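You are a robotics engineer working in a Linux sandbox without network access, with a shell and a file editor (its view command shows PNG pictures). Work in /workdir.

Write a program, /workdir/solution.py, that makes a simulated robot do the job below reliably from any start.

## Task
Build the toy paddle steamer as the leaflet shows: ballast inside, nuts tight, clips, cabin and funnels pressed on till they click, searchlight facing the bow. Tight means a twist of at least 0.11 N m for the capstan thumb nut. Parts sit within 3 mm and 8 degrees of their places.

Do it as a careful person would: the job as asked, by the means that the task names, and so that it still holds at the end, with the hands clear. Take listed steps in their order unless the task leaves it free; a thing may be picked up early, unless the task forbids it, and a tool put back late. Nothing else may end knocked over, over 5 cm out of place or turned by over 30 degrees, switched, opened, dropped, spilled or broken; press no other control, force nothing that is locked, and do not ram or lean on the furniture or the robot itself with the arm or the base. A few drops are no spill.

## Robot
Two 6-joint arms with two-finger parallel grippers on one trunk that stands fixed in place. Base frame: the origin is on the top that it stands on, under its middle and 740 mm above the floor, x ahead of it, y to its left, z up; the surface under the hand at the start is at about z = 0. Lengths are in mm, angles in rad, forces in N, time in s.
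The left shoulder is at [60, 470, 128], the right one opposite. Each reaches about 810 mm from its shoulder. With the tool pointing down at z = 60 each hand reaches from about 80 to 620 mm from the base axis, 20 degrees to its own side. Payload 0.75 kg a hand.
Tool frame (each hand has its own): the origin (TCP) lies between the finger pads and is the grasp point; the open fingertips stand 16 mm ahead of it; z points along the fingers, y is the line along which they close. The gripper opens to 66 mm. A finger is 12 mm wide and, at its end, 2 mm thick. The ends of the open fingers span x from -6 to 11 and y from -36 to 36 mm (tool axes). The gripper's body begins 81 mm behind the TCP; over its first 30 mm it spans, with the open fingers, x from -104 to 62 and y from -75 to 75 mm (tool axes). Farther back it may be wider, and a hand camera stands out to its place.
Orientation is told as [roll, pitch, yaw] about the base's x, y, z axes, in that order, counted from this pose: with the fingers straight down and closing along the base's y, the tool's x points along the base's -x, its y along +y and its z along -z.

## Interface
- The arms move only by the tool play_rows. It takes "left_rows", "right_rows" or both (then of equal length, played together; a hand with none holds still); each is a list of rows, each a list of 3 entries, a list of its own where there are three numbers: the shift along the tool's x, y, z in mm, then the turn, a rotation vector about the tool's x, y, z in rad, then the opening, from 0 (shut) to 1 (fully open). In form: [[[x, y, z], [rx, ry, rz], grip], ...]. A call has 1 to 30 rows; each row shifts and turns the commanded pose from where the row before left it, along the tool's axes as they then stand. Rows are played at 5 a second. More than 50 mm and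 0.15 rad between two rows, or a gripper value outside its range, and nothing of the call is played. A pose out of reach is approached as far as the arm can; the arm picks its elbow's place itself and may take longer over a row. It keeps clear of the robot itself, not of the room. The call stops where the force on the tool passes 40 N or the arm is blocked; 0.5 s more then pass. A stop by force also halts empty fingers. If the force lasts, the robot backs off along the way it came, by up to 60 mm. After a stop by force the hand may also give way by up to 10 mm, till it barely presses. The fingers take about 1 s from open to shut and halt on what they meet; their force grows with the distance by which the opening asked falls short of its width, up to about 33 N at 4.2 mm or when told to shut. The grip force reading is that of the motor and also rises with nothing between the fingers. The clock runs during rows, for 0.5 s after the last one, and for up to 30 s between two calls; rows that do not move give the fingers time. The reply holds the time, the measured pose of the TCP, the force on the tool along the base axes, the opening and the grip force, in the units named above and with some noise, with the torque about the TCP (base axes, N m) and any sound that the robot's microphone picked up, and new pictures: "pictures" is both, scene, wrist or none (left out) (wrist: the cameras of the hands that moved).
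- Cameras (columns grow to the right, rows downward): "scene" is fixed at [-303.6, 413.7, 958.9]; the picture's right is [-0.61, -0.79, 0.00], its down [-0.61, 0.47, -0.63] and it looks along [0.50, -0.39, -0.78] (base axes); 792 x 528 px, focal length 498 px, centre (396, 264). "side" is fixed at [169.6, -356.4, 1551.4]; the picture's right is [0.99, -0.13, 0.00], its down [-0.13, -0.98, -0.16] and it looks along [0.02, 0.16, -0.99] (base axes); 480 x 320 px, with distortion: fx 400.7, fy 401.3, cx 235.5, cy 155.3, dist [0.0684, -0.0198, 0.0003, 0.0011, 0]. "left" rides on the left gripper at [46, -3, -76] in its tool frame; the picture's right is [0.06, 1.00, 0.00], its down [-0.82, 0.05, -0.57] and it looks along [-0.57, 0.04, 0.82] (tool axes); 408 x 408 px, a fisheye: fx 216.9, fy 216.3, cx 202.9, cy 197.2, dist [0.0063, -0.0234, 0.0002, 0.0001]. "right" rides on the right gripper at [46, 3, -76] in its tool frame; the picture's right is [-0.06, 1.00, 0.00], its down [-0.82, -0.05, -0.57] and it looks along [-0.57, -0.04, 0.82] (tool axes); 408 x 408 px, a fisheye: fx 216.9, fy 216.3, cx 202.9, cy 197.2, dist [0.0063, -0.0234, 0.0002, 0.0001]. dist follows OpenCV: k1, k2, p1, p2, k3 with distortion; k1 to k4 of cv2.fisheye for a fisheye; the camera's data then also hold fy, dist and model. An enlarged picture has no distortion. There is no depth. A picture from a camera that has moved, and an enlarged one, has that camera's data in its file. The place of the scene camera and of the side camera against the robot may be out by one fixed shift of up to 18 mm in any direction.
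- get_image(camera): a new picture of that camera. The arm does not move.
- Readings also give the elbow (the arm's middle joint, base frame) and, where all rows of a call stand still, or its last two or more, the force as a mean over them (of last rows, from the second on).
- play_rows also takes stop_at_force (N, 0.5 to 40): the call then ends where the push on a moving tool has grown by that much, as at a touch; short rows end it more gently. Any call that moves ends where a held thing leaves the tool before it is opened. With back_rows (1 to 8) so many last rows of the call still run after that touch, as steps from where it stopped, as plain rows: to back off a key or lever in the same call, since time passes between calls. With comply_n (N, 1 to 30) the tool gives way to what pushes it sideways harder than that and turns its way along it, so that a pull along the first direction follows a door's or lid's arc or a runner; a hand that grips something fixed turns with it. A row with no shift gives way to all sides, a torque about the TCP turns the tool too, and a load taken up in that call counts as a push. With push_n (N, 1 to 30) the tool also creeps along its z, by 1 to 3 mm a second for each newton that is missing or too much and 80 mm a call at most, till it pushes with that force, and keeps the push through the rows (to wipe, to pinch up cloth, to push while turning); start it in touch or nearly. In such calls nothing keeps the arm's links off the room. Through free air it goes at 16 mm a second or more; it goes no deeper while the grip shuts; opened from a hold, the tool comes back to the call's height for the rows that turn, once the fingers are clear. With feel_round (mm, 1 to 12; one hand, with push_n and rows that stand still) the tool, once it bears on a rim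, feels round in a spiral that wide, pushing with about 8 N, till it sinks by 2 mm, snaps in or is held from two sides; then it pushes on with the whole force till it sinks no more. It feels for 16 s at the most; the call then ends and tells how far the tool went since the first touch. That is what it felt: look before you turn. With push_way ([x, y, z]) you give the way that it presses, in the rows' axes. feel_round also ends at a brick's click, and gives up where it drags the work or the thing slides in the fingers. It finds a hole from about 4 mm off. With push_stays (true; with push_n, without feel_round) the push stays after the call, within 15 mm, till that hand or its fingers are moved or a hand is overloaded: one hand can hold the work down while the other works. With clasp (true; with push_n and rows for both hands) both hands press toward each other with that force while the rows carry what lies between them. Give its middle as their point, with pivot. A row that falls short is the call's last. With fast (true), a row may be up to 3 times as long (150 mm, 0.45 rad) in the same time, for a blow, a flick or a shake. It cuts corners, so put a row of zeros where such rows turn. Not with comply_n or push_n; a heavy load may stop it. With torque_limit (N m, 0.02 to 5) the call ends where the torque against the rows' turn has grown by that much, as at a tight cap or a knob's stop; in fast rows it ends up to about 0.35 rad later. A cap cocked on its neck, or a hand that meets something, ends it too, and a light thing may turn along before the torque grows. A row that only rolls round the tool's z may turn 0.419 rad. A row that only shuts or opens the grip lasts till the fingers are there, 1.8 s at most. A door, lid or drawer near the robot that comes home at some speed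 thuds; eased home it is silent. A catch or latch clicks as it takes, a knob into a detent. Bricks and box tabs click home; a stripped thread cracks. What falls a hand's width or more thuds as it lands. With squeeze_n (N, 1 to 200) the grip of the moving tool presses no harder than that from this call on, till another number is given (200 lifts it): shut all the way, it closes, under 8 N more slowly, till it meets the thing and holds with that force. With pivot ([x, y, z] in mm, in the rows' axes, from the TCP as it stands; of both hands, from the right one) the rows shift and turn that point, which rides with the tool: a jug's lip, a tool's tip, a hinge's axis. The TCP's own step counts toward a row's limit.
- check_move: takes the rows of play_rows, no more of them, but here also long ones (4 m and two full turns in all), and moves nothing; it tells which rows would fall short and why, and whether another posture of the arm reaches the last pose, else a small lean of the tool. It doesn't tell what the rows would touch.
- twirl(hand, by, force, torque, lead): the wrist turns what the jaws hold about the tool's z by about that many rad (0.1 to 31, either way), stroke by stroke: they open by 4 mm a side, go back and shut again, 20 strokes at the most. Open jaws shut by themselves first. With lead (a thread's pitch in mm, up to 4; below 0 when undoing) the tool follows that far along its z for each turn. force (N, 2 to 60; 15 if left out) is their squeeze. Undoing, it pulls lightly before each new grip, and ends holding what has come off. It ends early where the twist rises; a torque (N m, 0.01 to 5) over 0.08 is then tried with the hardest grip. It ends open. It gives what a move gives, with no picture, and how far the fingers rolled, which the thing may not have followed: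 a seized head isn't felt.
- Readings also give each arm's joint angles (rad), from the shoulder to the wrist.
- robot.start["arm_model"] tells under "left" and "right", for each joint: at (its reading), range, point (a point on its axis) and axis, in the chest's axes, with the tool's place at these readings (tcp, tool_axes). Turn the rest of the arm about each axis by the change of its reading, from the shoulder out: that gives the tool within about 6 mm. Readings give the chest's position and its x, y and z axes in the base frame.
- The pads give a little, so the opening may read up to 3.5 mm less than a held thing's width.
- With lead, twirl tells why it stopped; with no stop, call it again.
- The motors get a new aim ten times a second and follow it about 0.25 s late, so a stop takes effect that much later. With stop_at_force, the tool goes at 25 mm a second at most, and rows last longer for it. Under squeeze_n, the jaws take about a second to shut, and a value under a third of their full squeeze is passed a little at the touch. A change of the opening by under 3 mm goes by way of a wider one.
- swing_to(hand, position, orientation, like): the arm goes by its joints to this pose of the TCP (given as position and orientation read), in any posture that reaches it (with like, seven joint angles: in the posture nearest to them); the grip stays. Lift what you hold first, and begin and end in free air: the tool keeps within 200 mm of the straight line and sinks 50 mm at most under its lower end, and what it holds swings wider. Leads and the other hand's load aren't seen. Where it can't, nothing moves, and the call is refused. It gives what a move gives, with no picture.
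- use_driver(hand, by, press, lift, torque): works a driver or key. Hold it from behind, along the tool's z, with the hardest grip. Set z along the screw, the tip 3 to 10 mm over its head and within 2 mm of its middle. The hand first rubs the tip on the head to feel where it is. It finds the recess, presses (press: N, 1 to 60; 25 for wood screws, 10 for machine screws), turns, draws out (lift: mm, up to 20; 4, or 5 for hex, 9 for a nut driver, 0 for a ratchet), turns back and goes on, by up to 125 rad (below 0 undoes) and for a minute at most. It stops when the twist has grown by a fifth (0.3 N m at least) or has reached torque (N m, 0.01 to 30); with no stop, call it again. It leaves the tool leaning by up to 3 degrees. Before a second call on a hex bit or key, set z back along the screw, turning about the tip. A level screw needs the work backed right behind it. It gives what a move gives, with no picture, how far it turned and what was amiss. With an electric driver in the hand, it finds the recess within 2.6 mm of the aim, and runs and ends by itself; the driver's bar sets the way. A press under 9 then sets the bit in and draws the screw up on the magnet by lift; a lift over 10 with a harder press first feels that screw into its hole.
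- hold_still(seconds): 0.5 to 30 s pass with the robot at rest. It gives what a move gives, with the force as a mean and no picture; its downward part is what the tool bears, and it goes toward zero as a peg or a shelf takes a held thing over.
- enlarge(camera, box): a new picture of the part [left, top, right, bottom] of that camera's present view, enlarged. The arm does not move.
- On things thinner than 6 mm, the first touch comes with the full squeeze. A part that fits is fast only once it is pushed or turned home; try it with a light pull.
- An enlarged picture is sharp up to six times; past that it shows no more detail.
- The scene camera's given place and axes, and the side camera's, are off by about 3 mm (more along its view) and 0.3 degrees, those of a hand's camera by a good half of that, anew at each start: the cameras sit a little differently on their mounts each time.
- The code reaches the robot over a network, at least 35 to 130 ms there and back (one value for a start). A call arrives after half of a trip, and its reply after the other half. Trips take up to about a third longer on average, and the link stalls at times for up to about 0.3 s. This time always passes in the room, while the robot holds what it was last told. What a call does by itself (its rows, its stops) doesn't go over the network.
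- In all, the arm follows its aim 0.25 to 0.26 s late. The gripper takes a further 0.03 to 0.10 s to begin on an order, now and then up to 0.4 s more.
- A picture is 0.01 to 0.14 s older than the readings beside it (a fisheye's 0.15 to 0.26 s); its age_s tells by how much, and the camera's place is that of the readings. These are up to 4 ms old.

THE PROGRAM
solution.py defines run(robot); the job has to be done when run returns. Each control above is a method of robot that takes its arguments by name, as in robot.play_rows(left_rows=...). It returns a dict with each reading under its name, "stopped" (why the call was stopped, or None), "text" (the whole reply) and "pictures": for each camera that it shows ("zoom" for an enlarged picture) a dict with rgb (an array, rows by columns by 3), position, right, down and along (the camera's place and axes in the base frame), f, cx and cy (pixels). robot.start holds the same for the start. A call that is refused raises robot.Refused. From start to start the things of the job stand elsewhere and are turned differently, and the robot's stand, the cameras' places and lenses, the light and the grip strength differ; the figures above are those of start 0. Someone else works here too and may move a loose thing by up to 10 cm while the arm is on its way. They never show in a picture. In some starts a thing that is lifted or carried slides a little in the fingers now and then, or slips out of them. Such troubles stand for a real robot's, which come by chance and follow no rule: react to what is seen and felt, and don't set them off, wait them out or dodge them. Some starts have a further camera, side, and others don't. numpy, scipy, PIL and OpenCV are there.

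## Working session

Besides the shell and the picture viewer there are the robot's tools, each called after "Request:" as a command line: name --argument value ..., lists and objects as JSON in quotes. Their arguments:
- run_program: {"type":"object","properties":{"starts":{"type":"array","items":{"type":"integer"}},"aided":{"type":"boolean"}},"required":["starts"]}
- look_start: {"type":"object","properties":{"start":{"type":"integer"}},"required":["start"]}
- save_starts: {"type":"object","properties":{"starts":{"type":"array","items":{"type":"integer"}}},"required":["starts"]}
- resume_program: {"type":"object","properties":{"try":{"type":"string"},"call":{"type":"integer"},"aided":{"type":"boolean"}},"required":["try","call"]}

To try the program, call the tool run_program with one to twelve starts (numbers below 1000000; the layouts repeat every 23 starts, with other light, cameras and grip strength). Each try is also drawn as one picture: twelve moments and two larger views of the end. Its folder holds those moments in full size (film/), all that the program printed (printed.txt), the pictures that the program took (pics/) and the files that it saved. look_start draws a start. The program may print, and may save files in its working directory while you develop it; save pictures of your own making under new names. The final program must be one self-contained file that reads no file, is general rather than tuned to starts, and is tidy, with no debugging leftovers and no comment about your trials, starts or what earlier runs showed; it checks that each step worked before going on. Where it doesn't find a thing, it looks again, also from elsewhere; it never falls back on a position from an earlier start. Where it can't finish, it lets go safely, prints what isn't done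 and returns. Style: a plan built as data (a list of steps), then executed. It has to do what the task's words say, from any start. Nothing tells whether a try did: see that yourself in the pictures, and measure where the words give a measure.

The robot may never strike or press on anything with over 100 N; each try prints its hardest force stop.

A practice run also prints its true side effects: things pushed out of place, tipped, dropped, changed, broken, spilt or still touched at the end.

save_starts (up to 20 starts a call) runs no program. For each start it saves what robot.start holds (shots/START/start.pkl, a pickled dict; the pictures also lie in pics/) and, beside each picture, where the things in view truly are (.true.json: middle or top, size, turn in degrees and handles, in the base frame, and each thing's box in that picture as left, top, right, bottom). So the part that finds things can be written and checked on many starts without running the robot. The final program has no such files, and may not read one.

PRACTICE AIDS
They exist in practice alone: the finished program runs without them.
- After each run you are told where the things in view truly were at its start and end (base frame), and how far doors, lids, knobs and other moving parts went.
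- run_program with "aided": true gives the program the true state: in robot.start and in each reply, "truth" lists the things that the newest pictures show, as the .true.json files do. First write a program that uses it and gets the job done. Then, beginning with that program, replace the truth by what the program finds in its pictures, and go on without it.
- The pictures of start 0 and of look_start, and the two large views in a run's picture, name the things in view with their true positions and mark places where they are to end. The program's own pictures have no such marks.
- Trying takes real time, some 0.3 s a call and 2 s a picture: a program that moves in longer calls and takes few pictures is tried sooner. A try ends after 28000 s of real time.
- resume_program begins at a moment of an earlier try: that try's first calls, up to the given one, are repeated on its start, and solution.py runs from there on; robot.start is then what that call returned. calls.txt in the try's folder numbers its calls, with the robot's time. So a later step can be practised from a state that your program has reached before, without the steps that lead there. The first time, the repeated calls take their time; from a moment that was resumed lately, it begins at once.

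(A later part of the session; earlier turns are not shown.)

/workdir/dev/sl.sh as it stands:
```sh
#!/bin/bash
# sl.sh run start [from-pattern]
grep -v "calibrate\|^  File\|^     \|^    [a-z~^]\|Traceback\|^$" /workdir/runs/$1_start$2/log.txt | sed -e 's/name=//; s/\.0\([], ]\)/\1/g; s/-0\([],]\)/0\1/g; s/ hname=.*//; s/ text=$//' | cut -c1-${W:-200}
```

Request:
run_program --starts '[20,21,22,40,41,42,59,62,47,48,49,50]'

```text
start 20: the program ran to its end; ended at 1654 s after 1102 calls; force stops 0; side effects: none; picture: runs/026_start20/film.png
truly, at the start (base frame, mm): toy boat hull middle [275.0, 75.0, 29.0], turned -90.0 degrees; ballast weight middle [-9.0, 285.0, 8.0], turned -81.0 degrees; paddle wheel middle [139.0, 153.0, 29.0], turned 155.0 degrees; boat deck middle [386.0, 430.0, 15.0], turned -90.0 degrees; life ring middle [200.0, -167.0, 15.0], turned -90.0 degrees; life ring middle [200.0, -231.0, 15.0], turned -90.0 degrees; wheelhouse middle [506.0, -214.0, 14.0], turned -157.0 degrees; wheelhouse roof middle [244.0, -337.0, 15.0], turned 97.0 degrees; searchlight middle [173.0, -370.0, 20.0], turned -46.0 degrees; funnel crown middle [437.0, 37.0, 7.0], turned 120.0 degrees; funnel crown middle [373.0, 17.0, 7.0], turned -104.0 degrees; mast middle [340.0, -359.0, 56.0], turned -90.0 degrees; lookout basket middle [102.0, -187.0, 7.0], turned 115.0 degrees; pennant middle [216.0, -431.0, 9.0], turned -175.0 degrees; bearing clip middle [94.0, 244.0, 8.0], turned -16.0 degrees; bearing clip middle [47.0, 296.0, 8.0], turned -36.0 degrees
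truly, at the end (base frame, mm): toy boat hull middle [276.0, 80.0, 29.0], turned -98.0 degrees; ballast weight middle [273.0, 65.0, 16.0], turned -98.0 degrees; paddle wheel middle [294.0, 214.0, 36.0], turned 82.0 degrees; boat deck middle [270.0, 41.0, 51.0], turned -98.0 degrees; life ring middle [251.0, 154.0, 48.0], turned 114.0 degrees; life ring middle [320.0, 144.0, 48.0], turned 125.0 degrees; wheelhouse middle [278.0, 97.0, 92.0], turned -98.0 degrees; wheelhouse roof middle [278.0, 97.0, 111.0], turned -98.0 degrees; searchlight middle [277.0, 98.0, 127.0], turned -98.0 degrees; funnel crown middle [252.0, 37.0, 151.0], turned 119.0 degrees; funnel crown middle [286.0, 32.0, 151.0], turned 180.0 degrees; mast middle [255.0, -65.0, 96.0], turned -35.0 degrees; lookout basket middle [255.0, -64.0, 101.0], turned 89.0 degrees; pennant middle [257.0, -53.0, 134.0], turned -98.0 degrees; bearing clip middle [341.0, 208.0, 40.0], turned 85.0 degrees; bearing clip middle [247.0, 220.0, 40.0], turned 85.0 degrees
done; unheard 0 snaps 5 pops 0
cpu 79 mem 258

start 21: the program ran to its end; ended at 3022 s after 1704 calls; force stops 0; side effects: none; picture: runs/026_start21/film.png
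truly, at the start (base frame, mm): toy boat hull middle [284.0, 22.0, 29.0], turned 179.0 degrees; ballast weight middle [294.0, 181.0, 12.0], turned 111.0 degrees; paddle wheel middle [237.0, 338.0, 33.0], turned -90.0 degrees; boat deck middle [390.0, 263.0, 15.0], turned -90.0 degrees; life ring middle [200.0, -317.0, 15.0], turned -90.0 degrees; life ring middle [200.0, -381.0, 15.0], turned -90.0 degrees; wheelhouse middle [328.0, -598.0, 14.0], turned 76.0 degrees; wheelhouse roof middle [554.0, -357.0, 11.0], turned -132.0 degrees; searchlight middle [247.0, -485.0, 20.0], turned 39.0 degrees; funnel crown middle [489.0, -325.0, 7.0], turned -71.0 degrees; funnel crown middle [369.0, -449.0, 11.0], turned 118.0 degrees; mast middle [340.0, -509.0, 56.0], turned -90.0 degrees; lookout basket middle [77.0, -308.0, 7.0], turned -152.0 degrees; pennant middle [282.0, -201.0, 9.0], turned -68.0 degrees; bearing clip middle [228.0, 254.0, 12.0], turned 65.0 degrees; bearing clip middle [269.0, -89.0, 8.0], turned -28.0 degrees
truly, at the end (base frame, mm): toy boat hull middle [282.0, 20.0, 29.0], turned 177.0 degrees; paddle wheel middle [418.0, 14.0, 36.0], turned 177.0 degrees; boat deck middle [243.0, 22.0, 51.0], turned 177.0 degrees; life ring middle [349.0, -18.0, 48.0], turned -103.0 degrees; life ring middle [354.0, 52.0, 48.0], turned 138.0 degrees; wheelhouse middle [328.0, -598.0, 14.0], turned 76.0 degrees; wheelhouse roof middle [554.0, -357.0, 11.0], turned -132.0 degrees; searchlight middle [247.0, -485.0, 20.0], turned 39.0 degrees; funnel crown middle [489.0, -325.0, 7.0], turned -71.0 degrees; funnel crown middle [369.0, -449.0, 11.0], turned 118.0 degrees; mast middle [340.0, -509.0, 56.0], turned -90.0 degrees; lookout basket middle [77.0,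 -308.0, 7.0], turned -152.0 degrees; pennant middle [282.0, -201.0, 9.0], turned -68.0 degrees; bearing clip middle [420.0, 60.0, 40.0], turned 177.0 degrees; bearing clip middle [415.0, -34.0, 40.0], turned -3.0 degrees; capstan thumb nut middle [350.0, 16.0, 57.0], turned 45.0 degrees
FAILED Trouble('the bow nut cannot be brought to its place (no nut has been found)') (2431, 'do')
cpu 168 mem 236

start 22: the program ran to its end; ended at 1698 s after 1141 calls; force stops 0; side effects: none; picture: runs/026_start22/film.png
truly, at the start (base frame, mm): toy boat hull middle [326.0, -38.0, 29.0], turned -90.0 degrees; ballast weight middle [310.0, 317.0, 12.0], turned -2.0 degrees; paddle wheel middle [167.0, 299.0, 29.0], turned -117.0 degrees; boat deck middle [440.0, 313.0, 15.0], turned -90.0 degrees; life ring middle [250.0, -267.0, 15.0], turned -90.0 degrees; life ring middle [250.0, -331.0, 15.0], turned -90.0 degrees; wheelhouse middle [522.0, -586.0, 14.0], turned 131.0 degrees; wheelhouse roof middle [314.0, -564.0, 11.0], turned 133.0 degrees; searchlight middle [92.0, -345.0, 16.0], turned -105.0 degrees; funnel crown middle [156.0, -12.0, 7.0], turned 148.0 degrees; funnel crown middle [216.0, 12.0, 7.0], turned 97.0 degrees; mast middle [390.0, -459.0, 56.0], turned -90.0 degrees; lookout basket middle [452.0, -550.0, 7.0], turned 166.0 degrees; pennant middle [566.0, -415.0, 9.0], turned -124.0 degrees; bearing clip middle [219.0, 136.0, 8.0], turned 81.0 degrees; bearing clip middle [196.0, -125.0, 8.0], turned -163.0 degrees
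truly, at the end (base frame, mm): toy boat hull middle [321.0, -40.0, 29.0], turned -94.0 degrees; ballast weight middle [320.0, -54.0, 16.0], turned -94.0 degrees; paddle wheel middle [330.0, 95.0, 36.0], turned -94.0 degrees; boat deck middle [319.0, -79.0, 51.0], turned -93.0 degrees; life ring middle [360.0, 28.0, 48.0], turned 130.0 degrees; life ring middle [290.0, 32.0, 48.0], turned -31.0 degrees; wheelhouse middle [322.0, -22.0, 92.0], turned -93.0 degrees; wheelhouse roof middle [323.0, -22.0, 111.0], turned -93.0 degrees; searchlight middle [323.0, -22.0, 127.0], turned -95.0 degrees; funnel crown middle [302.0, -85.0, 151.0], turned 109.0 degrees; funnel crown middle [336.0, -87.0, 151.0], turned 79.0 degrees; mast middle [312.0, -186.0, 96.0], turned -55.0 degrees; lookout basket middle [312.0, -186.0, 101.0], turned -93.0 degrees; pennant middle [313.0, -174.0, 134.0], turned -92.0 degrees; bearing clip middle [377.0, 92.0, 40.0], turned 88.0 degrees; bearing clip middle [283.0, 98.0, 40.0], turned -91.0 degrees
done; unheard 0 snaps 5 pops 0
cpu 76 mem 260

start 40: the program ran to its end; ended at 1741 s after 1136 calls; force stops 0; side effects: none; picture: runs/026_start40/film.png
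truly, at the start (base frame, mm): toy boat hull middle [277.0, 36.0, 29.0], turned -94.0 degrees; ballast weight middle [112.0, 140.0, 8.0], turned -51.0 degrees; paddle wheel middle [257.0, 453.0, 33.0], turned -85.0 degrees; boat deck middle [416.0, 391.0, 15.0], turned -85.0 degrees; life ring middle [250.0, -217.0, 15.0], turned -90.0 degrees; life ring middle [250.0, -281.0, 15.0], turned -90.0 degrees; wheelhouse middle [372.0, -349.0, 18.0], turned 21.0 degrees; wheelhouse roof middle [491.0, -511.0, 11.0], turned 118.0 degrees; searchlight middle [170.0, -160.0, 16.0], turned 156.0 degrees; funnel crown middle [303.0, -278.0, 14.0], turned 101.0 degrees; funnel crown middle [542.0, -206.0, 7.0], turned -117.0 degrees; mast middle [390.0, -409.0, 56.0], turned -90.0 degrees; lookout basket middle [454.0, -418.0, 11.0], turned -165.0 degrees; pennant middle [241.0, -350.0, 13.0], turned -31.0 degrees; bearing clip middle [540.0, 383.0, 8.0], turned 109.0 degrees; bearing clip middle [218.0, 335.0, 12.0], turned -85.0 degrees
truly, at the end (base frame, mm): toy boat hull middle [276.0, 49.0, 29.0], turned -97.0 degrees; ballast weight middle [275.0, 34.0, 16.0], turned -97.0 degrees; paddle wheel middle [294.0, 183.0, 36.0], turned -98.0 degrees; boat deck middle [271.0, 11.0, 51.0], turned -97.0 degrees; life ring middle [250.0, 123.0, 48.0], turned -30.0 degrees; life ring middle [319.0, 115.0, 48.0], turned 125.0 degrees; wheelhouse middle [278.0, 68.0, 92.0], turned 172.0 degrees; wheelhouse roof middle [278.0, 68.0, 111.0], turned -8.0 degrees; searchlight middle [279.0, 68.0, 127.0], turned -90.0 degrees; funnel crown middle [253.0, 6.0, 151.0], turned 32.0 degrees; funnel crown middle [287.0, 2.0, 151.0], turned -132.0 degrees; mast middle [258.0, -95.0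, 96.0], turned -38.0 degrees; lookout basket middle [258.0, -96.0, 101.0], turned -47.0 degrees; pennant middle [260.0, -83.0, 134.0], turned -98.0 degrees; bearing clip middle [340.0, 178.0, 40.0], turned 84.0 degrees; bearing clip middle [247.0, 189.0, 40.0], turned -98.0 degrees
done; unheard 0 snaps 7 pops 2
cpu 68 mem 228

start 41: the program ran to its end; ended at 1567 s after 1037 calls; force stops 0; side effects: none; picture: runs/026_start41/film.png
truly, at the start (base frame, mm): toy boat hull middle [350.0, 21.0, 29.0], turned -87.0 degrees; ballast weight middle [342.0, 421.0, 12.0], turned -79.0 degrees; paddle wheel middle [102.0, 271.0, 29.0], turned -165.0 degrees; boat deck middle [440.0, 363.0, 15.0], turned -90.0 degrees; life ring middle [250.0, -217.0, 15.0], turned -90.0 degrees; life ring middle [250.0, -281.0, 15.0], turned -90.0 degrees; wheelhouse middle [486.0, -128.0, 14.0], turned -68.0 degrees; wheelhouse roof middle [558.0, -302.0, 11.0], turned -37.0 degrees; searchlight middle [585.0, -411.0, 16.0], turned 102.0 degrees; funnel crown middle [450.0, -70.0, 7.0], turned 107.0 degrees; funnel crown middle [190.0, -13.0, 7.0], turned 66.0 degrees; mast middle [390.0, -409.0, 56.0], turned -90.0 degrees; lookout basket middle [93.0, -212.0, 7.0], turned 46.0 degrees; pennant middle [160.0, -313.0, 9.0], turned 22.0 degrees; bearing clip middle [464.0, 173.0, 8.0], turned -31.0 degrees; bearing clip middle [445.0, 95.0, 8.0], turned -74.0 degrees
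truly, at the end (base frame, mm): toy boat hull middle [351.0, 22.0, 29.0], turned -87.0 degrees; ballast weight middle [351.0, 8.0, 16.0], turned 93.0 degrees; paddle wheel middle [343.0, 157.0, 36.0], turned -87.0 degrees; boat deck middle [353.0, -17.0, 51.0], turned -87.0 degrees; life ring middle [381.0, 94.0, 48.0], turned 78.0 degrees; life ring middle [312.0, 90.0, 48.0], turned 130.0 degrees; wheelhouse middle [350.0, 39.0, 92.0], turned 4.0 degrees; wheelhouse roof middle [350.0, 40.0, 111.0], turned 4.0 degrees; searchlight middle [351.0, 39.0, 127.0], turned -87.0 degrees; funnel crown middle [336.0, -25.0, 151.0], turned -19.0 degrees; funnel crown middle [371.0, -23.0, 151.0], turned 26.0 degrees; mast middle [359.0, -124.0, 96.0], turned -53.0 degrees; lookout basket middle [359.0, -124.0, 101.0], turned 47.0 degrees; pennant middle [359.0, -112.0, 134.0], turned -88.0 degrees; bearing clip middle [297.0, 155.0, 40.0], turned 95.0 degrees; bearing clip middle [390.0, 160.0, 40.0], turned -85.0 degrees
done; unheard 0 snaps 7 pops 2
cpu 67 mem 243

start 42: the program ran to its end; ended at 1762 s after 1213 calls; force stops 0; side effects: none; picture: runs/026_start42/film.png
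truly, at the start (base frame, mm): toy boat hull middle [328.0, -81.0, 29.0], turned -81.0 degrees; ballast weight middle [122.0, 28.0, 8.0], turned 29.0 degrees; paddle wheel middle [245.0, 184.0, 33.0], turned -2.0 degrees; boat deck middle [440.0, 263.0, 15.0], turned -90.0 degrees; life ring middle [250.0, -317.0, 15.0], turned -90.0 degrees; life ring middle [250.0, -381.0, 15.0], turned -90.0 degrees; wheelhouse middle [606.0, -411.0, 14.0], turned 76.0 degrees; wheelhouse roof middle [392.0, -648.0, 11.0], turned -146.0 degrees; searchlight middle [117.0, -610.0, 16.0], turned 98.0 degrees; funnel crown middle [488.0, -3.0, 7.0], turned 75.0 degrees; funnel crown middle [303.0, -434.0, 11.0], turned -153.0 degrees; mast middle [390.0, -509.0, 56.0], turned -90.0 degrees; lookout basket middle [479.0, -573.0, 7.0], turned 19.0 degrees; pennant middle [632.0, -346.0, 9.0], turned 125.0 degrees; bearing clip middle [228.0, 280.0, 12.0], turned 83.0 degrees; bearing clip middle [155.0, 207.0, 8.0], turned 19.0 degrees
truly, at the end (base frame, mm): toy boat hull middle [327.0, -94.0, 29.0], turned -83.0 degrees; ballast weight middle [329.0, -109.0, 16.0], turned 97.0 degrees; paddle wheel middle [310.0, 40.0, 36.0], turned -83.0 degrees; boat deck middle [332.0, -133.0, 51.0], turned -83.0 degrees; life ring middle [353.0, -21.0, 48.0], turned -80.0 degrees; life ring middle [283.0, -30.0, 48.0], turned -26.0 degrees; wheelhouse middle [325.0, -85.0, 96.0], turned -82.0 degrees; wheelhouse roof middle [337.0, -120.0, 100.0], turned 98.0 degrees; searchlight middle [335.0, 2.0, 52.0], turned 97.0 degrees; funnel crown middle [316.0, -143.0, 151.0], turned 60.0 degrees; funnel crown middle [350.0, -138.0, 151.0], turned -106.0 degrees; mast middle [346.0, -240.0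, 96.0], turned -63.0 degrees; lookout basket middle [479.0, -573.0, 7.0], turned 19.0 degrees; pennant middle [632.0, -346.0, 9.0], turned 125.0 degrees; bearing clip middle [263.0, 34.0, 40.0], turned 98.0 degrees; bearing clip middle [356.0, 46.0, 40.0], turned 98.0 degrees
FAILED Trouble('the searchlight cannot be brought to its place (no grip on the searchlight has room)') (2431, 'do')
cpu 125 mem 242

start 59: the program ran to its end; ended at 2076 s after 1325 calls; force stops 0; side effects: none; picture: runs/026_start59/film.png
truly, at the start (base frame, mm): toy boat hull middle [334.0, 94.0, 29.0], turned 1.0 degrees; ballast weight middle [169.0, 265.0, 8.0], turned 64.0 degrees; paddle wheel middle [232.0, 498.0, 33.0], turned -60.0 degrees; boat deck middle [429.0, 431.0, 15.0], turned -88.0 degrees; life ring middle [250.0, -167.0, 15.0], turned -90.0 degrees; life ring middle [250.0, -231.0, 15.0], turned -90.0 degrees; wheelhouse middle [417.0, -283.0, 18.0], turned 163.0 degrees; wheelhouse roof middle [564.0, -293.0, 11.0], turned 165.0 degrees; searchlight middle [539.0, -390.0, 16.0], turned 169.0 degrees; funnel crown middle [343.0, -258.0, 11.0], turned 137.0 degrees; funnel crown middle [473.0, -172.0, 11.0], turned 134.0 degrees; mast middle [390.0, -359.0, 56.0], turned -90.0 degrees; lookout basket middle [318.0, -114.0, 7.0], turned 143.0 degrees; pennant middle [105.0, -131.0, 9.0], turned -46.0 degrees; bearing clip middle [294.0, 393.0, 12.0], turned 55.0 degrees; bearing clip middle [611.0, 334.0, 8.0], turned 122.0 degrees
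truly, at the end (base frame, mm): toy boat hull middle [332.0, 84.0, 29.0], turned -6.0 degrees; ballast weight middle [347.0, 83.0, 16.0], turned 174.0 degrees; paddle wheel middle [198.0, 98.0, 36.0], turned 174.0 degrees; boat deck middle [371.0, 80.0, 51.0], turned -7.0 degrees; life ring middle [267.0, 126.0, 48.0], turned 106.0 degrees; life ring middle [259.0, 57.0, 48.0], turned 39.0 degrees; wheelhouse middle [315.0, 86.0, 92.0], turned 84.0 degrees; wheelhouse roof middle [315.0, 86.0, 111.0], turned 83.0 degrees; searchlight middle [315.0, 86.0, 127.0], turned -7.0 degrees; funnel crown middle [376.0, 62.0, 151.0], turned 16.0 degrees; funnel crown middle [380.0, 96.0, 151.0], turned 31.0 degrees; mast middle [478.0, 67.0, 96.0], turned -158.0 degrees; lookout basket middle [478.0, 67.0, 101.0], turned 179.0 degrees; pennant middle [466.0, 69.0, 134.0], turned -7.0 degrees; bearing clip middle [203.0, 145.0, 40.0], turned -6.0 degrees; bearing clip middle [193.0, 52.0, 40.0], turned -7.0 degrees
done; unheard 0 snaps 7 pops 2
cpu 76 mem 223

start 62: the program ran to its end; ended at 1723 s after 1188 calls; force stops 0; side effects: none; picture: runs/026_start62/film.png
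truly, at the start (base frame, mm): toy boat hull middle [285.0, 56.0, 29.0], turned -90.0 degrees; ballast weight middle [302.0, 412.0, 12.0], turned 94.0 degrees; paddle wheel middle [100.0, 214.0, 29.0], turned 129.0 degrees; boat deck middle [390.0, 413.0, 15.0], turned -90.0 degrees; life ring middle [200.0, -167.0, 15.0], turned -90.0 degrees; life ring middle [200.0, -231.0, 15.0], turned -90.0 degrees; wheelhouse middle [423.0, 88.0, 14.0], turned 11.0 degrees; wheelhouse roof middle [466.0, -459.0, 11.0], turned -179.0 degrees; searchlight middle [234.0, -378.0, 20.0], turned -28.0 degrees; funnel crown middle [372.0, -323.0, 11.0], turned 172.0 degrees; funnel crown middle [373.0, -75.0, 7.0], turned 120.0 degrees; mast middle [340.0, -359.0, 56.0], turned -90.0 degrees; lookout basket middle [307.0, -370.0, 11.0], turned 85.0 degrees; pennant middle [315.0, -327.0, 13.0], turned 169.0 degrees; bearing clip middle [192.0, 227.0, 8.0], turned -132.0 degrees; bearing clip middle [270.0, 500.0, 12.0], turned 91.0 degrees
truly, at the end (base frame, mm): toy boat hull middle [258.0, 65.0, 29.0], turned -83.0 degrees; ballast weight middle [260.0, 50.0, 16.0], turned 97.0 degrees; paddle wheel middle [242.0, 198.0, 36.0], turned 97.0 degrees; boat deck middle [263.0, 26.0, 51.0], turned -83.0 degrees; life ring middle [216.0, 130.0, 48.0], turned 115.0 degrees; life ring middle [285.0, 138.0, 48.0], turned 73.0 degrees; wheelhouse middle [257.0, 82.0, 92.0], turned 7.0 degrees; wheelhouse roof middle [257.0, 82.0, 111.0], turned -83.0 degrees; searchlight middle [257.0, 82.0, 127.0], turned -82.0 degrees; funnel crown middle [247.0, 17.0, 151.0], turned -30.0 degrees; funnel crown middle [281.0, 21.0, 151.0], turned 174.0 degrees; mast middle [277.0, -81.0, 96.0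], turned -53.0 degrees; lookout basket middle [277.0, -80.0, 101.0], turned 106.0 degrees; pennant middle [275.0, -68.0, 134.0], turned -83.0 degrees; bearing clip middle [195.0, 193.0, 40.0], turned -80.0 degrees; bearing clip middle [288.0, 205.0, 40.0], turned 99.0 degrees
done; unheard 0 snaps 6 pops 1
cpu 90 mem 253

start 47: the program ran to its end; ended at 1587 s after 1066 calls; force stops 0; side effects: none; picture: runs/026_start47/film.png
truly, at the start (base frame, mm): toy boat hull middle [318.0, 21.0, 29.0], turned -89.0 degrees; ballast weight middle [264.0, 302.0, 12.0], turned 160.0 degrees; paddle wheel middle [116.0, 178.0, 29.0], turned -149.0 degrees; boat deck middle [440.0, 363.0, 15.0], turned -90.0 degrees; life ring middle [250.0, -217.0, 15.0], turned -90.0 degrees; life ring middle [250.0, -281.0, 15.0], turned -90.0 degrees; wheelhouse middle [427.0, -112.0, 14.0], turned -125.0 degrees; wheelhouse roof middle [456.0, -389.0, 15.0], turned -54.0 degrees; searchlight middle [560.0, -273.0, 16.0], turned 15.0 degrees; funnel crown middle [428.0, 19.0, 7.0], turned 174.0 degrees; funnel crown middle [147.0, -117.0, 7.0], turned -54.0 degrees; mast middle [390.0, -409.0, 56.0], turned -90.0 degrees; lookout basket middle [559.0, -428.0, 7.0], turned -95.0 degrees; pennant middle [86.0, -217.0, 9.0], turned -82.0 degrees; bearing clip middle [112.0, -18.0, 8.0], turned -36.0 degrees; bearing clip middle [577.0, 306.0, 8.0], turned -71.0 degrees
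truly, at the end (base frame, mm): toy boat hull middle [311.0, 36.0, 29.0], turned -91.0 degrees; ballast weight middle [311.0, 21.0, 16.0], turned 89.0 degrees; paddle wheel middle [313.0, 171.0, 36.0], turned -91.0 degrees; boat deck middle [311.0, -2.0, 51.0], turned -91.0 degrees; life ring middle [278.0, 107.0, 48.0], turned 112.0 degrees; life ring middle [348.0, 106.0, 48.0], turned 118.0 degrees; wheelhouse middle [312.0, 55.0, 92.0], turned 89.0 degrees; wheelhouse roof middle [311.0, 55.0, 111.0], turned 179.0 degrees; searchlight middle [311.0, 56.0, 127.0], turned -91.0 degrees; funnel crown middle [294.0, -9.0, 151.0], turned -98.0 degrees; funnel crown middle [327.0, -10.0, 151.0], turned -54.0 degrees; mast middle [309.0, -109.0, 96.0], turned -44.0 degrees; lookout basket middle [309.0, -109.0, 101.0], turned 5.0 degrees; pennant middle [309.0, -97.0, 134.0], turned -91.0 degrees; bearing clip middle [266.0, 172.0, 40.0], turned 90.0 degrees; bearing clip middle [360.0, 171.0, 40.0], turned 89.0 degrees
done; unheard 0 snaps 5 pops 0
cpu 74 mem 232

start 48: the program ran to its end; ended at 1702 s after 1124 calls; force stops 0; side effects: none; picture: runs/026_start48/film.png
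truly, at the start (base frame, mm): toy boat hull middle [342.0, 37.0, 29.0], turned -85.0 degrees; ballast weight middle [119.0, 199.0, 8.0], turned -45.0 degrees; paddle wheel middle [324.0, 327.0, 33.0], turned -155.0 degrees; boat deck middle [440.0, 363.0, 15.0], turned -90.0 degrees; life ring middle [250.0, -217.0, 15.0], turned -90.0 degrees; life ring middle [250.0, -281.0, 15.0], turned -90.0 degrees; wheelhouse middle [484.0, -113.0, 14.0], turned 69.0 degrees; wheelhouse roof middle [596.0, -255.0, 11.0], turned -35.0 degrees; searchlight middle [394.0, -324.0, 20.0], turned 40.0 degrees; funnel crown middle [471.0, -382.0, 11.0], turned 25.0 degrees; funnel crown middle [191.0, -60.0, 7.0], turned 31.0 degrees; mast middle [390.0, -409.0, 56.0], turned -90.0 degrees; lookout basket middle [614.0, -328.0, 7.0], turned 137.0 degrees; pennant middle [359.0, -497.0, 9.0], turned -169.0 degrees; bearing clip middle [71.0, 302.0, 8.0], turned 153.0 degrees; bearing clip middle [288.0, 501.0, 10.0], turned -97.0 degrees
truly, at the end (base frame, mm): toy boat hull middle [326.0, 35.0, 29.0], turned -80.0 degrees; paddle wheel middle [303.0, 168.0, 36.0], turned 100.0 degrees; boat deck middle [333.0, -4.0, 51.0], turned -80.0 degrees; life ring middle [279.0, 97.0, 48.0], turned 117.0 degrees; life ring middle [348.0, 109.0, 48.0], turned 131.0 degrees; wheelhouse middle [323.0, 53.0, 92.0], turned 100.0 degrees; wheelhouse roof middle [322.0, 54.0, 111.0], turned 10.0 degrees; searchlight middle [322.0, 54.0, 127.0], turned -80.0 degrees; funnel crown middle [317.0, -13.0, 151.0], turned -163.0 degrees; funnel crown middle [351.0, -7.0, 151.0], turned 33.0 degrees; mast middle [352.0, -109.0, 96.0], turned -50.0 degrees; lookout basket middle [352.0, -109.0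, 101.0], turned -172.0 degrees; pennant middle [350.0, -97.0, 134.0], turned -81.0 degrees; bearing clip middle [349.0, 177.0, 40.0], turned -79.0 degrees; bearing clip middle [256.0, 160.0, 40.0], turned -78.0 degrees; capstan thumb nut middle [314.0, 102.0, 57.0], turned 47.0 degrees
done; unheard 0 snaps 6 pops 1
cpu 73 mem 279

start 49: the program ran to its end; ended at 1615 s after 1093 calls; force stops 0; side effects: none; picture: runs/026_start49/film.png
truly, at the start (base frame, mm): toy boat hull middle [340.0, 12.0, 29.0], turned -90.0 degrees; ballast weight middle [461.0, 160.0, 8.0], turned 114.0 degrees; paddle wheel middle [303.0, 464.0, 33.0], turned -28.0 degrees; boat deck middle [424.0, 384.0, 15.0], turned -87.0 degrees; life ring middle [250.0, -217.0, 15.0], turned -90.0 degrees; life ring middle [250.0, -281.0, 15.0], turned -90.0 degrees; wheelhouse middle [434.0, -392.0, 18.0], turned 75.0 degrees; wheelhouse roof middle [659.0, -301.0, 11.0], turned -70.0 degrees; searchlight middle [76.0, -301.0, 16.0], turned -171.0 degrees; funnel crown middle [172.0, 28.0, 7.0], turned -159.0 degrees; funnel crown middle [186.0, -331.0, 7.0], turned 48.0 degrees; mast middle [390.0, -409.0, 56.0], turned -90.0 degrees; lookout basket middle [134.0, -247.0, 7.0], turned -45.0 degrees; pennant middle [493.0, -414.0, 13.0], turned 115.0 degrees; bearing clip middle [328.0, 219.0, 8.0], turned 179.0 degrees; bearing clip middle [217.0, 418.0, 12.0], turned -141.0 degrees
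truly, at the end (base frame, mm): toy boat hull middle [343.0, 2.0, 29.0], turned -93.0 degrees; ballast weight middle [342.0, -14.0, 16.0], turned 87.0 degrees; paddle wheel middle [349.0, 137.0, 36.0], turned -93.0 degrees; boat deck middle [341.0, -38.0, 51.0], turned -93.0 degrees; life ring middle [311.0, 73.0, 48.0], turned 131.0 degrees; life ring middle [380.0, 70.0, 48.0], turned 117.0 degrees; wheelhouse middle [343.0, 19.0, 92.0], turned -2.0 degrees; wheelhouse roof middle [342.0, 18.0, 111.0], turned -92.0 degrees; searchlight middle [342.0, 18.0, 127.0], turned -91.0 degrees; funnel crown middle [357.0, -45.0, 151.0], turned 170.0 degrees; funnel crown middle [323.0, -44.0, 151.0], turned -145.0 degrees; mast middle [336.0, -145.0, 96.0], turned -66.0 degrees; lookout basket middle [336.0, -144.0, 101.0], turned -106.0 degrees; pennant middle [337.0, -133.0, 134.0], turned -93.0 degrees; bearing clip middle [396.0, 135.0, 40.0], turned -92.0 degrees; bearing clip middle [302.0, 139.0, 40.0], turned -92.0 degrees
done; unheard 0 snaps 5 pops 0
cpu 73 mem 277

start 50: the program ran to its end; ended at 1481 s after 999 calls; force stops 0; side effects: none; picture: runs/026_start50/film.png
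truly, at the start (base frame, mm): toy boat hull middle [269.0, -32.0, 29.0], turned -89.0 degrees; ballast weight middle [113.0, 257.0, 8.0], turned -174.0 degrees; paddle wheel middle [237.0, 388.0, 33.0], turned -90.0 degrees; boat deck middle [390.0, 313.0, 15.0], turned -90.0 degrees; life ring middle [200.0, -267.0, 15.0], turned -90.0 degrees; life ring middle [200.0, -331.0, 15.0], turned -90.0 degrees; wheelhouse middle [581.0, -370.0, 14.0], turned 54.0 degrees; wheelhouse roof middle [32.0, -313.0, 11.0], turned -4.0 degrees; searchlight middle [483.0, -415.0, 16.0], turned -70.0 degrees; funnel crown middle [430.0, -405.0, 11.0], turned -65.0 degrees; funnel crown middle [599.0, -306.0, 7.0], turned -24.0 degrees; mast middle [340.0, -459.0, 56.0], turned -90.0 degrees; lookout basket middle [140.0, -174.0, 7.0], turned 146.0 degrees; pennant middle [258.0, -538.0, 9.0], turned 118.0 degrees; bearing clip middle [270.0, 307.0, 12.0], turned -12.0 degrees; bearing clip middle [398.0, -106.0, 8.0], turned -40.0 degrees
truly, at the end (base frame, mm): toy boat hull middle [270.0, -16.0, 29.0], turned -96.0 degrees; ballast weight middle [269.0, -30.0, 16.0], turned 84.0 degrees; paddle wheel middle [285.0, 119.0, 36.0], turned -96.0 degrees; boat deck middle [266.0, -54.0, 51.0], turned -97.0 degrees; life ring middle [313.0, 51.0, 48.0], turned -75.0 degrees; life ring middle [244.0, 59.0, 48.0], turned -49.0 degrees; wheelhouse middle [272.0, 3.0, 92.0], turned 173.0 degrees; wheelhouse roof middle [273.0, 2.0, 111.0], turned 173.0 degrees; searchlight middle [273.0, 2.0, 127.0], turned -99.0 degrees; funnel crown middle [282.0, -63.0, 151.0], turned 1.0 degrees; funnel crown middle [249.0, -59.0, 151.0], turned -44.0 degrees; mast middle [254.0, -160.0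, 96.0], turned -41.0 degrees; lookout basket middle [254.0, -160.0, 101.0], turned 76.0 degrees; pennant middle [255.0, -148.0, 134.0], turned -98.0 degrees; bearing clip middle [332.0, 113.0, 40.0], turned 85.0 degrees; bearing clip middle [239.0, 124.0, 40.0], turned -96.0 degrees
done; unheard 0 snaps 5 pops 0
cpu 80 mem 263
```

```bash
cd /workdir; W=190 dev/sl.sh 026 21 | grep -E "^\[|inspect|scene|trouble|== step [78]|plan" | head -70
```

```text
#23 t81 c57 scene 
#24 t117 c59 inspect side=right point=[143.45,-620.19,0]
#25 t121 c61 inspect side=right point=[336.19,-598.44,0]
#26 t125 c63 inspect side=right point=[631.11,-513.69,0]
#27 t133 c66 inspect side=left point=[253.77,355.54,0]
#28 t139 c68 inspect side=left point=[636.67,480.83,0]
[('hull', [285, 25], 1.0), ('leaflet', [481, -73], 1.0), ('hull tray', [310, 266], 1.0), ('fittings tray', [307, -411], 1.0), ('funnel', [344, -317], 0.86), ('funnel', [344, -382], 0.85), ('
#29 t139 c68 plan paddle wheel cost=3.76 lean=20 yaw=180 side=left at=[239.88,343.72,1.27] relay=None
#51 t219 c122 plan ballast cost=0.37 lean=0 yaw=180 side=left at=[295.15,184.18,4.71] relay=None
#64 t260 c149 plan clip cost=0.52 lean=-10 yaw=270 side=right at=[272.16,-86.9,-3.39] relay=None
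#82 t312 c183 plan clip cost=0.8 lean=10 yaw=270 side=left at=[231,258.8,0.71] relay=None
#100 t372 c221 plan deck cost=0.18 lean=0 yaw=180 side=left at=[393.08,267.43,2.67] relay=None
#116 t422 c255 plan life ring cost=0.3 lean=0 yaw=45 side=right at=[200.91,-315.16,9.62] relay=None
#130 t469 c286 plan life ring cost=2.52 lean=10 yaw=30 side=right at=[200.86,-379.36,9.49] relay=None
== step 7 stern nut call 318 t 518 cpu 48
#143 t518 c318 plan nut cost=0 lean=0 yaw=345 side=left at=[500.61,215.48,-0.18] relay=None
#165 t651 c432 trouble what=Missing('the nut is not where it was')
#166 t653 c434 inspect side=left point=[346.32,18.28,0]
#167 t658 c451 plan nut cost=12.54 lean=30 yaw=270 side=left at=[102.6,304.04,-0.88] relay=[90,160,0]
#174 t694 c470 plan nut cost=0.01 lean=0 yaw=330 side=left at=[91.19,164.32,0] relay=None
== step 8 bow nut call 652 t 961 cpu 60
#225 t971 c671 inspect side=right point=[335,-455,0]
#226 t974 c673 inspect side=right point=[314.83,-243.69,0]
#227 t977 c675 inspect side=right point=[309.96,-29.23,0]
#228 t985 c678 inspect side=left point=[345.21,181.03,0]
#229 t988 c680 inspect side=left point=[133.55,179.99,0]
#230 t993 c682 inspect side=left point=[274.18,377.19,0]
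#231 t996 c684 inspect side=left point=[486.17,390.09,0]
#232 t999 c686 inspect side=left point=[557.66,232.07,0]
#233 t1007 c689 inspect side=right point=[118.56,-107.18,0]
#234 t1010 c691 inspect side=right point=[-12.69,-250.39,0]
#235 t1015 c693 inspect side=right point=[-66.79,-72.03,0]
#236 t1025 c696 inspect side=left point=[-44.21,150.84,0]
#237 t1028 c698 inspect side=left point=[-41.55,333.41,0]
#238 t1031 c700 inspect side=left point=[147.31,45.51,0]
#239 t1039 c703 inspect side=right point=[518.89,-377.59,0]
#240 t1044 c705 inspect side=right point=[525.14,-578.33,0]
#241 t1048 c707 inspect side=right point=[275.24,-613.19,0]
#242 t1052 c709 inspect side=right point=[172.24,-326.9,0]
#243 t1057 c711 inspect side=right point=[-77.28,-446.62,0]
#245 t1062 c713 inspect side=right point=[439.57,-137.39,0]
#246 t1065 c715 inspect side=right point=[444.63,54.74,0]
#247 t1077 c719 inspect side=left point=[363.92,505.26,0]
#248 t1081 c721 inspect side=left point=[591.11,480.32,0]
#249 t1085 c723 inspect side=left point=[131.46,319.12,0]
#250 t1090 c725 inspect side=left point=[-81.16,491.07,0]
#251 t1096 c727 inspect side=left point=[214.75,508.07,0]
#252 t1099 c729 inspect side=left point=[406.96,290.64,0]
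#253 t1103 c731 inspect side=left point=[624.73,346.86,0]
#254 t1113 c734 inspect side=right point=[406.83,-626.53,0]
#255 t1117 c736 inspect side=right point=[627.03,-471.35,0]
#256 t1120 c738 inspect side=right point=[428.09,-297.09,0]
#257 t1126 c740 inspect side=right point=[192.44,-506.38,0]
#258 t1130 c742 inspect side=right point=[213.13,-172.1,0]
#259 t1140 c745 inspect side=right point=[628.03,-316.06,0]
#260 t1150 c748 inspect side=right point=[628.54,-645.66,0]
#261 t1153 c750 inspect side=right point=[450,-487.31,0]
#262 t1158 c752 inspect side=right point=[164.68,-658.39,0]
#263 t1164 c754 inspect side=right point=[-100.45,-328.64,0]
#264 t1164 c754 trouble what=Trouble('no nut has been found')
#265 t1176 c773 inspect side=right point=[335,-450,0]
#266 t1179 c775 inspect side=right point=[523.61,-526.57,0]
#267 t1182 c777 inspect side=right point=[370.41,-243.04,0]
#268 t1185 c779 inspect side=right point=[314.62,-38.73,0]
#269 t1193 c782 inspect side=left point=[335.07,175.56,0]
#270 t1196 c784 inspect side=left point=[123.48,175,0]
#271 t1204 c787 inspect side=right point=[111.36,-107.41,0]
#272 t1207 c789 inspect side=right point=[-12.67,-255.32,0]
#273 t1210 c791 inspect side=right point=[184.87,-293.79,0]
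#274 t1214 c793 inspect side=right point=[219.69,-598.72,0]
```

```bash
cd /workdir; W=170 dev/sl.sh 026 42 | awk '/== step 12/,/== step 18/' | head -120
```

```text
== step 12 wheelhouse call 923 t 1315 cpu 94
#326 t1315 c923 plan wheelhouse cost=0.66 lean=-10 yaw=180 side=right at=[598.54,-412.43,-4.5] relay=None
#327 t1322 c925 locate wheelhouse score=0.65 moved=[-0.94,3.87,6.48,0.05,-0.01,0.01]
#328 t1329 c930 close wheelhouse score=0.61 moved=[-0.15,-0.64,-0.12,0,0,0]
#329 t1338 c936 grip wheelhouse width=34.9 miss=[2.14,-0.29,3.26,0,0,0] shift=[0,0,0.2,0,0,0.01]
#330 t1350 c940 boat support=0.88 moved=[-0.12,1.18,0.23,0,-0.01,-0.01]
#331 t1350 c941 held wheelhouse support=[0.83,0.83] seen=286 moved=[0.36,0.47,-0.46,0,0,0]
#332 t1350 c941 mouth cabin support=0.81 seen=104 moved=[-0.26,0.43,-0.87,0,0,0]
#333 t1354 c944 held wheelhouse support=[0.86,0.86] seen=287 moved=[-0.22,0.15,-0.11,0,0,0]
#334 t1354 c944 mouth cabin support=0.95 seen=175 moved=[-0.54,0.59,-1.02,0,0,0]
#335 t1366 c952 trim tries=7 miss=[0.01,-0.17,0,-0.27,-0.04,0.03] above=5.85
#336 t1369 c954 dip wheelhouse miss=[0.79,-1.19,0.23,-0.07,0.27,-0.11]
#337 t1372 c956 dip wheelhouse miss=[0.17,-1.2,-6.32,-0.83,0.77,-0.63]
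#338 t1378 c961 boat support=0.87 moved=[0.51,1.44,0.17,0,0,-0.02]
#339 t1378 c962 seat wheelhouse support=0.9 paint=0.9 across=0.29 along=0.1 turn=[-0.08,0.05,0.38]
== step 13 port crown call 962 t 1378 cpu 96
#340 t1378 c962 plan crown cost=0 lean=0 yaw=0 side=right at=[291.68,-432.86,4.46] relay=None
#341 t1383 c964 locate crown score=0.85 moved=[18.89,16.55,0.49,0.03,0,-0.06]
#342 t1383 c964 plan crown cost=0 lean=0 yaw=0 side=right at=[310.57,-416.31,4.95] relay=None
#343 t1385 c966 locate crown score=0.87 moved=[0.03,0,-0.08,-0.01,0,0]
#344 t1389 c969 close crown score=0.83 moved=[-0.19,-0.3,-0.1,0,0,0]
#345 t1392 c971 grip crown width=22.3 miss=[-0.36,0.41,0.51,0,0,0] shift=[-0.2,-0.01,-0.3,0,0,0]
#346 t1397 c974 boat support=0.83 moved=[0.81,0.03,-0.03,0,0,0]
#347 t1397 c975 held crown support=[0.91,0.91] seen=266 moved=[-0.14,0.38,0.25,0,0,0]
#348 t1397 c975 mouth funnel support=0.9 seen=273 moved=[-0.47,-0.04,-0.02,0,-0.01,0]
#349 t1401 c978 held crown support=[0.89,0.89] seen=264 moved=[-0.24,0.21,-0.28,0,0.01,0]
#350 t1401 c978 mouth funnel support=0.96 seen=192 moved=[-0.19,0.22,0.01,0,0,0]
#351 t1410 c984 trim tries=5 miss=[0.35,0,0,-0.13,-0.5,0.4] above=3.04
#352 t1412 c986 dip crown miss=[0.21,0.19,-6.7,-0.71,1.28,-0.41]
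#353 t1418 c991 boat support=0.82 moved=[0.08,0.01,-0.67,0,0,0]
#354 t1418 c992 seat crown support=0.96 paint=0.9 across=0.15 along=-1.52 turn=[-1.36,0.46,-0.71]
== step 14 starboard crown call 992 t 1418 cpu 98
#355 t1418 c992 plan crown cost=2 lean=-20 yaw=45 side=right at=[478.11,-0.22,-0.16] relay=None
#356 t1421 c994 locate crown score=0.88 moved=[-0.27,1.04,3.08,0.01,0.02,-0.01]
#357 t1426 c998 close crown score=0.91 moved=[-0.14,-0.44,-0.11,-0.01,0.01,0]
#358 t1435 c1004 grip crown width=22.2 miss=[-1.97,-2.35,-2.75,-0.01,0.01,0] shift=[0.02,0.19,0.28,0,0,0]
#359 t1441 c1007 boat support=0.79 moved=[0.74,-0.59,1.58,0,-0.01,0]
#360 t1441 c1008 held crown support=[0.93,0.93] seen=246 moved=[0.17,0.53,-0.27,0,0,0]
#361 t1441 c1008 mouth funnel support=0.89 seen=294 moved=[0.16,0.11,-0.49,0,0,0]
#362 t1446 c1012 held crown support=[0.92,0.92] seen=250 moved=[0.15,-0.07,-0.21,0,0,0]
#363 t1446 c1012 mouth funnel support=0.9 seen=219 moved=[-0.1,-0.04,0.22,0,0,0]
#364 t1452 c1016 trim tries=3 miss=[-0.22,-0.38,0,-0.18,-0.03,0.09] above=3.42
#365 t1454 c1018 dip crown miss=[0.72,-0.03,-7.13,-1.21,0.67,-0.24]
#366 t1460 c1023 boat support=0.8 moved=[0.51,0.65,0.07,0,0,0]
#367 t1460 c1024 seat crown support=0.96 paint=0.92 across=0.21 along=-1.18 turn=[-1.06,1.31,0.05]
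== step 15 roof call 1024 t 1460 cpu 100
#368 t1460 c1024 plan roof cost=0.7 lean=-10 yaw=180 side=right at=[383.7,-644.81,2.21] relay=None
#369 t1468 c1027 locate roof score=0.8 moved=[-1.76,-2.1,-2.91,0.03,0,0]
#370 t1472 c1030 close roof score=0.83 moved=[1.1,0.55,1.52,-0.02,0.03,0]
#371 t1479 c1034 grip roof width=42.8 miss=[-0.97,0.04,0.09,0,0,0] shift=[-0.08,0.31,0.01,0,0,0]
#372 t1481 c1035 route spare=-1.2 start=[-0.41,0.42,1.66,-0.18,1.17,2.22] goal=[0.95,0.5,1.2,0.12,1.3,-0.78] side=right
#373 t1493 c1038 boat support=0.86 moved=[-2.31,0.72,-1.46,0,0.01,-0.02]
#374 t1493 c1039 held roof support=[0.77,0.9] seen=210 moved=[-1.1,0.7,0.26,-0.02,0.06,0.01]
#375 t1493 c1039 mouth wheelhouse support=0.78 seen=143 moved=[-0.69,0.54,-0.22,0.01,0,0.03]
#376 t1497 c1042 held roof support=[0.89,0.89] seen=211 moved=[0.07,0.24,-0.29,0,0,0]
#377 t1497 c1042 mouth wheelhouse support=0.92 seen=106 moved=[-0.94,0.22,-0.46,0,0,0.03]
#378 t1502 c1045 trim tries=2 miss=[-0.05,-0.02,0,-0.43,0.43,0.21] above=6.26
#379 t1504 c1047 dip roof miss=[-0.14,-0.08,-5.8,-0.66,0.45,-0.15]
#380 t1510 c1052 boat support=0.86 moved=[0.24,-0.65,0.31,0,0,0.01]
#381 t1510 c1053 seat roof support=0.83 paint=0.98 across=0.52 along=1.63 turn=[0.55,0.55,0.94]
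== step 16 mast call 1053 t 1510 cpu 103
#382 t1510 c1053 plan mast cost=0 lean=0 yaw=345 side=right at=[381.98,-501.94,2.74] relay=None
#383 t1516 c1055 locate mast score=0.86 moved=[11.41,4.87,1.26,-0.07,-0.02,0]
#384 t1516 c1055 plan mast cost=0 lean=0 yaw=0 side=right at=[393.39,-497.06,4] relay=None
#385 t1519 c1057 locate mast score=0.86 moved=[-0.05,0.02,0.07,0,0,0]
#386 t1523 c1060 close mast score=0.87 moved=[-0.32,-0.05,-0.16,0,0.01,0.05]
#387 t1526 c1062 grip mast width=10.5 miss=[-0.02,-0.25,0.53,0,0,0] shift=[-0.5,0.48,-1,0,0,0]
#388 t1532 c1065 boat support=0.87 moved=[2.5,-0.76,0.28,-0.01,0,0]
#389 t1532 c1066 held mast support=[0.95,0.95] seen=259 moved=[-0.86,0.26,-0.32,0.01,-0.01,0]
#390 t1532 c1066 mouth deck support=0.91 seen=121 moved=[-0.06,0.24,0.21,0,0,0.03]
#391 t1536 c1069 held mast support=[0.96,0.96] seen=260 moved=[0.46,0.1,-0.03,0,0,0]
#392 t1536 c1069 mouth deck support=0.89 seen=114 moved=[-0.12,0.1,-0.01,0,0,0]
#393 t1550 c1079 trim tries=9 miss=[0.45,0.33,0,-0.38,0.73,0.07] above=4.53
#394 t1553 c1081 dip mast miss=[-0.34,0.13,-9.2,-0.73,0.51,-0.09]
#395 t1556 c1083 press newtons=2 left=2.67 force=[2.96,2.33,-0.39] heard=
#396 t1562 c1088 boat support=0.84 moved=[-1.69,-1.44,-2,-0.02,0.01,-0.01]
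#397 t1562 c1089 seat mast support=0.99 paint=0.98 across=0.87 along=0.03 turn=[1.09,-1.17,1.49]
== step 17 searchlight call 1089 t 1562 cpu 104
#398 t1562 c1089 plan searchlight cost=8.8 lean=-40 yaw=90 side=right at=[109.8,-608.69,0.55] relay=None
   TEXT right hand out of reach, approached as far as the arm can: row 5 (row 5: the arm would meet the robot's body; short by 3 mm and 0 rad) play_rows 1091
#399 t1571 c1092 locate searchlight score=0.73 moved=[0.26,0.48,0.85,-0.04,0.17,0.06]
#400 t1571 c1092 plan searchlight cost=9.47 lean=-40 yaw=90 side=right at=[110.06,-608.2,1.4] relay=None
#401 t1573 c1094 locate searchlight score=0.62 moved=[0.6,-1.75,0.1,0.09,-0.16,0.19]
#402 t1573 c1094 plan searchlight cost=33.78 lean=-50 yaw=270 side=right at=[110.66,-609.95,1.5] relay=[110,-210,0]
#403 t1573 c1094 route spare=-26.4 start=[-0.43,0.1,2.32,-0.52,1.48,2.76] goal=[-2.02,0.08,2.33,0.54,1.48,-2.7] side=right
#404 t1573 c1094 trouble what=NoWay('there is no clear way for the arm')
#405 t1580 c1096 plan searchlight cost=41.78 lean=-50 yaw=270 side=right at=[110.66,-609.95,1.5] relay=[110,-210,0]
#406 t1580 c1096 route spare=-26.02 start=[-0.44,-0.01,2.28,-0.52,1.59,2.69] goal=[-2.02,0.08,2.33,0.54,1.48,-2.7] side=right
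#407 t1580 c1096 trouble what=NoWay('there is no clear way for the arm')
#408 t1586 c1098 plan searchlight cost=46.96 lean=-50 yaw=90 side=right at=[110.66,-609.95,1.5] relay=None
   TEXT right hand out of reach, approached as far as the arm can: row 3 (row 3: the arm would meet the robot's body; short by 10 mm and 0.035 rad) play_rows 1099
#409 t1590 c1100 locate searchlight score=0.68 moved=[-3.58,0.29,-4.69,0,-0.01,0]
   TEXT right hand out of reach, approached as far as the arm can: row 1 (row 1: the arm would meet the robot's body; short by 20 mm and 0.035 rad) play_rows 1101
   TEXT right hand out of reach, approached as far as the arm can: row 3 (row 3: the arm would meet the robot's body; short by 8 mm and 0.017 rad) play_rows 1102
   TEXT right hand out of reach, approached as far as the arm can: row 2 (row 2: the arm would meet the robot's body; short by 9 mm and 0 rad) play_rows 1103
   TEXT right hand out of reach, approached as far as the arm can: row 2 (row 2: the arm would meet the robot's body; short by 9 mm and 0 rad) play_rows 1104
#410 t1595 c1105 close searchlight score=0.76 moved=[0.34,-0.64,3.88,-0.02,-0.01,-0.06]
   TEXT right hand out of reach, approached as far as the arm can: row 2 (row 2: the arm would meet the robot's body; short by 10 mm and 0.017 rad) play_rows 1106
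   TEXT right hand out of reach, approached as far as the arm can: row 2 (row 2: the arm would meet the robot's body; short by 9 mm and 0.017 rad) play_rows 1107
   TEXT right hand out of reach, approached as far as the arm can: row 1 (row 1: the arm would meet the robot's body; short by 4 mm and 0.017 rad) play_rows 1108
   TEXT right hand out of reach, approached as far as the arm can: row 1 (row 1: the arm would meet the robot's body; short by 3 mm and 0.017 rad) play_rows 1109
   TEXT right hand out of reach, approached as far as the arm can: row 1 (row 1: the arm would meet the robot's body; short by 3 mm and 0.017 rad) play_rows 1110
#411 t1601 c1111 grip searchlight width=0 miss=[-1.85,2.3,38.42,0.02,0.03,0.05] shift=[-0.27,-0.07,-0.09,0,0,0]
#412 t1608 c1114 trouble what=Missing('the searchlight is not where it was')
#413 t1614 c1116 inspect side=right point=[107.09,-609.74,0]
#414 t1614 c1116 plan searchlight cost=24.79 lean=-40 yaw=90 side=right at=[109.9,-609.14,2.26] relay=None
#415 t1626 c1119 locate searchlight score=0.71 moved=[0.26,-0.9,3.53,-0.03,0.16,0.05]
#416 t1626 c1119 plan searchlight cost=25.06 lean=-40 yaw=90 side=right at=[110.16,-610.03,5.79] relay=None
#417 t1629 c1121 locate searchlight score=0.72 moved=[-0.58,0,-0.77,-0.01,0.02,0.01]
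   TEXT right hand out of reach, approached as far as the arm can: row 2 (row 2: the arm would meet the robot's body; short by 13 mm and 0.017 rad) play_rows 1122
   TEXT right hand out of reach, approached as far as the arm can: row 2 (row 2: the arm would meet the robot's body; short by 9 mm and 0 rad) play_rows 1124
   TEXT right hand out of reach, approached as far as the arm can: row 2 (row 2: the arm would meet the robot's body; short by 8 mm and 0 rad) play_rows 1125
#418 t1634 c1126 close searchlight score=0.7 moved=[-0.3,0.2,-0.66,-0.02,0.02,0]
   TEXT right hand out of reach, approached as far as the arm can: row 2 (row 2: the arm would meet the robot's body; short by 11 mm and 0 rad) play_rows 1127
   TEXT right hand out of reach, approached as far as the arm can: row 2 (row 2: the arm would meet the robot's body; short by 11 mm and 0 rad) play_rows 1128
   TEXT right hand out of reach, approached as far as the arm can: row 2 (row 2: the arm would meet the robot's body; short by 10 mm and 0 rad) play_rows 1129
   TEXT right hand out of reach, approached as far as the arm can: row 2 (row 2: the arm would meet the robot's body; short by 10 mm and 0 rad) play_rows 1130
   TEXT right hand out of reach, approached as far as the arm can: row 2 (row 2: the arm would meet the robot's body; short by 10 mm and 0 rad) play_rows 1131
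#419 t1640 c1132 grip searchlight width=0 miss=[-5.18,3.41,38.6,0.03,-0.02,0] shift=[-0.06,-0.21,-0.81,0,0.01,0]
#420 t1646 c1135 trouble what=Missing('the searchlight is not where it was')
```

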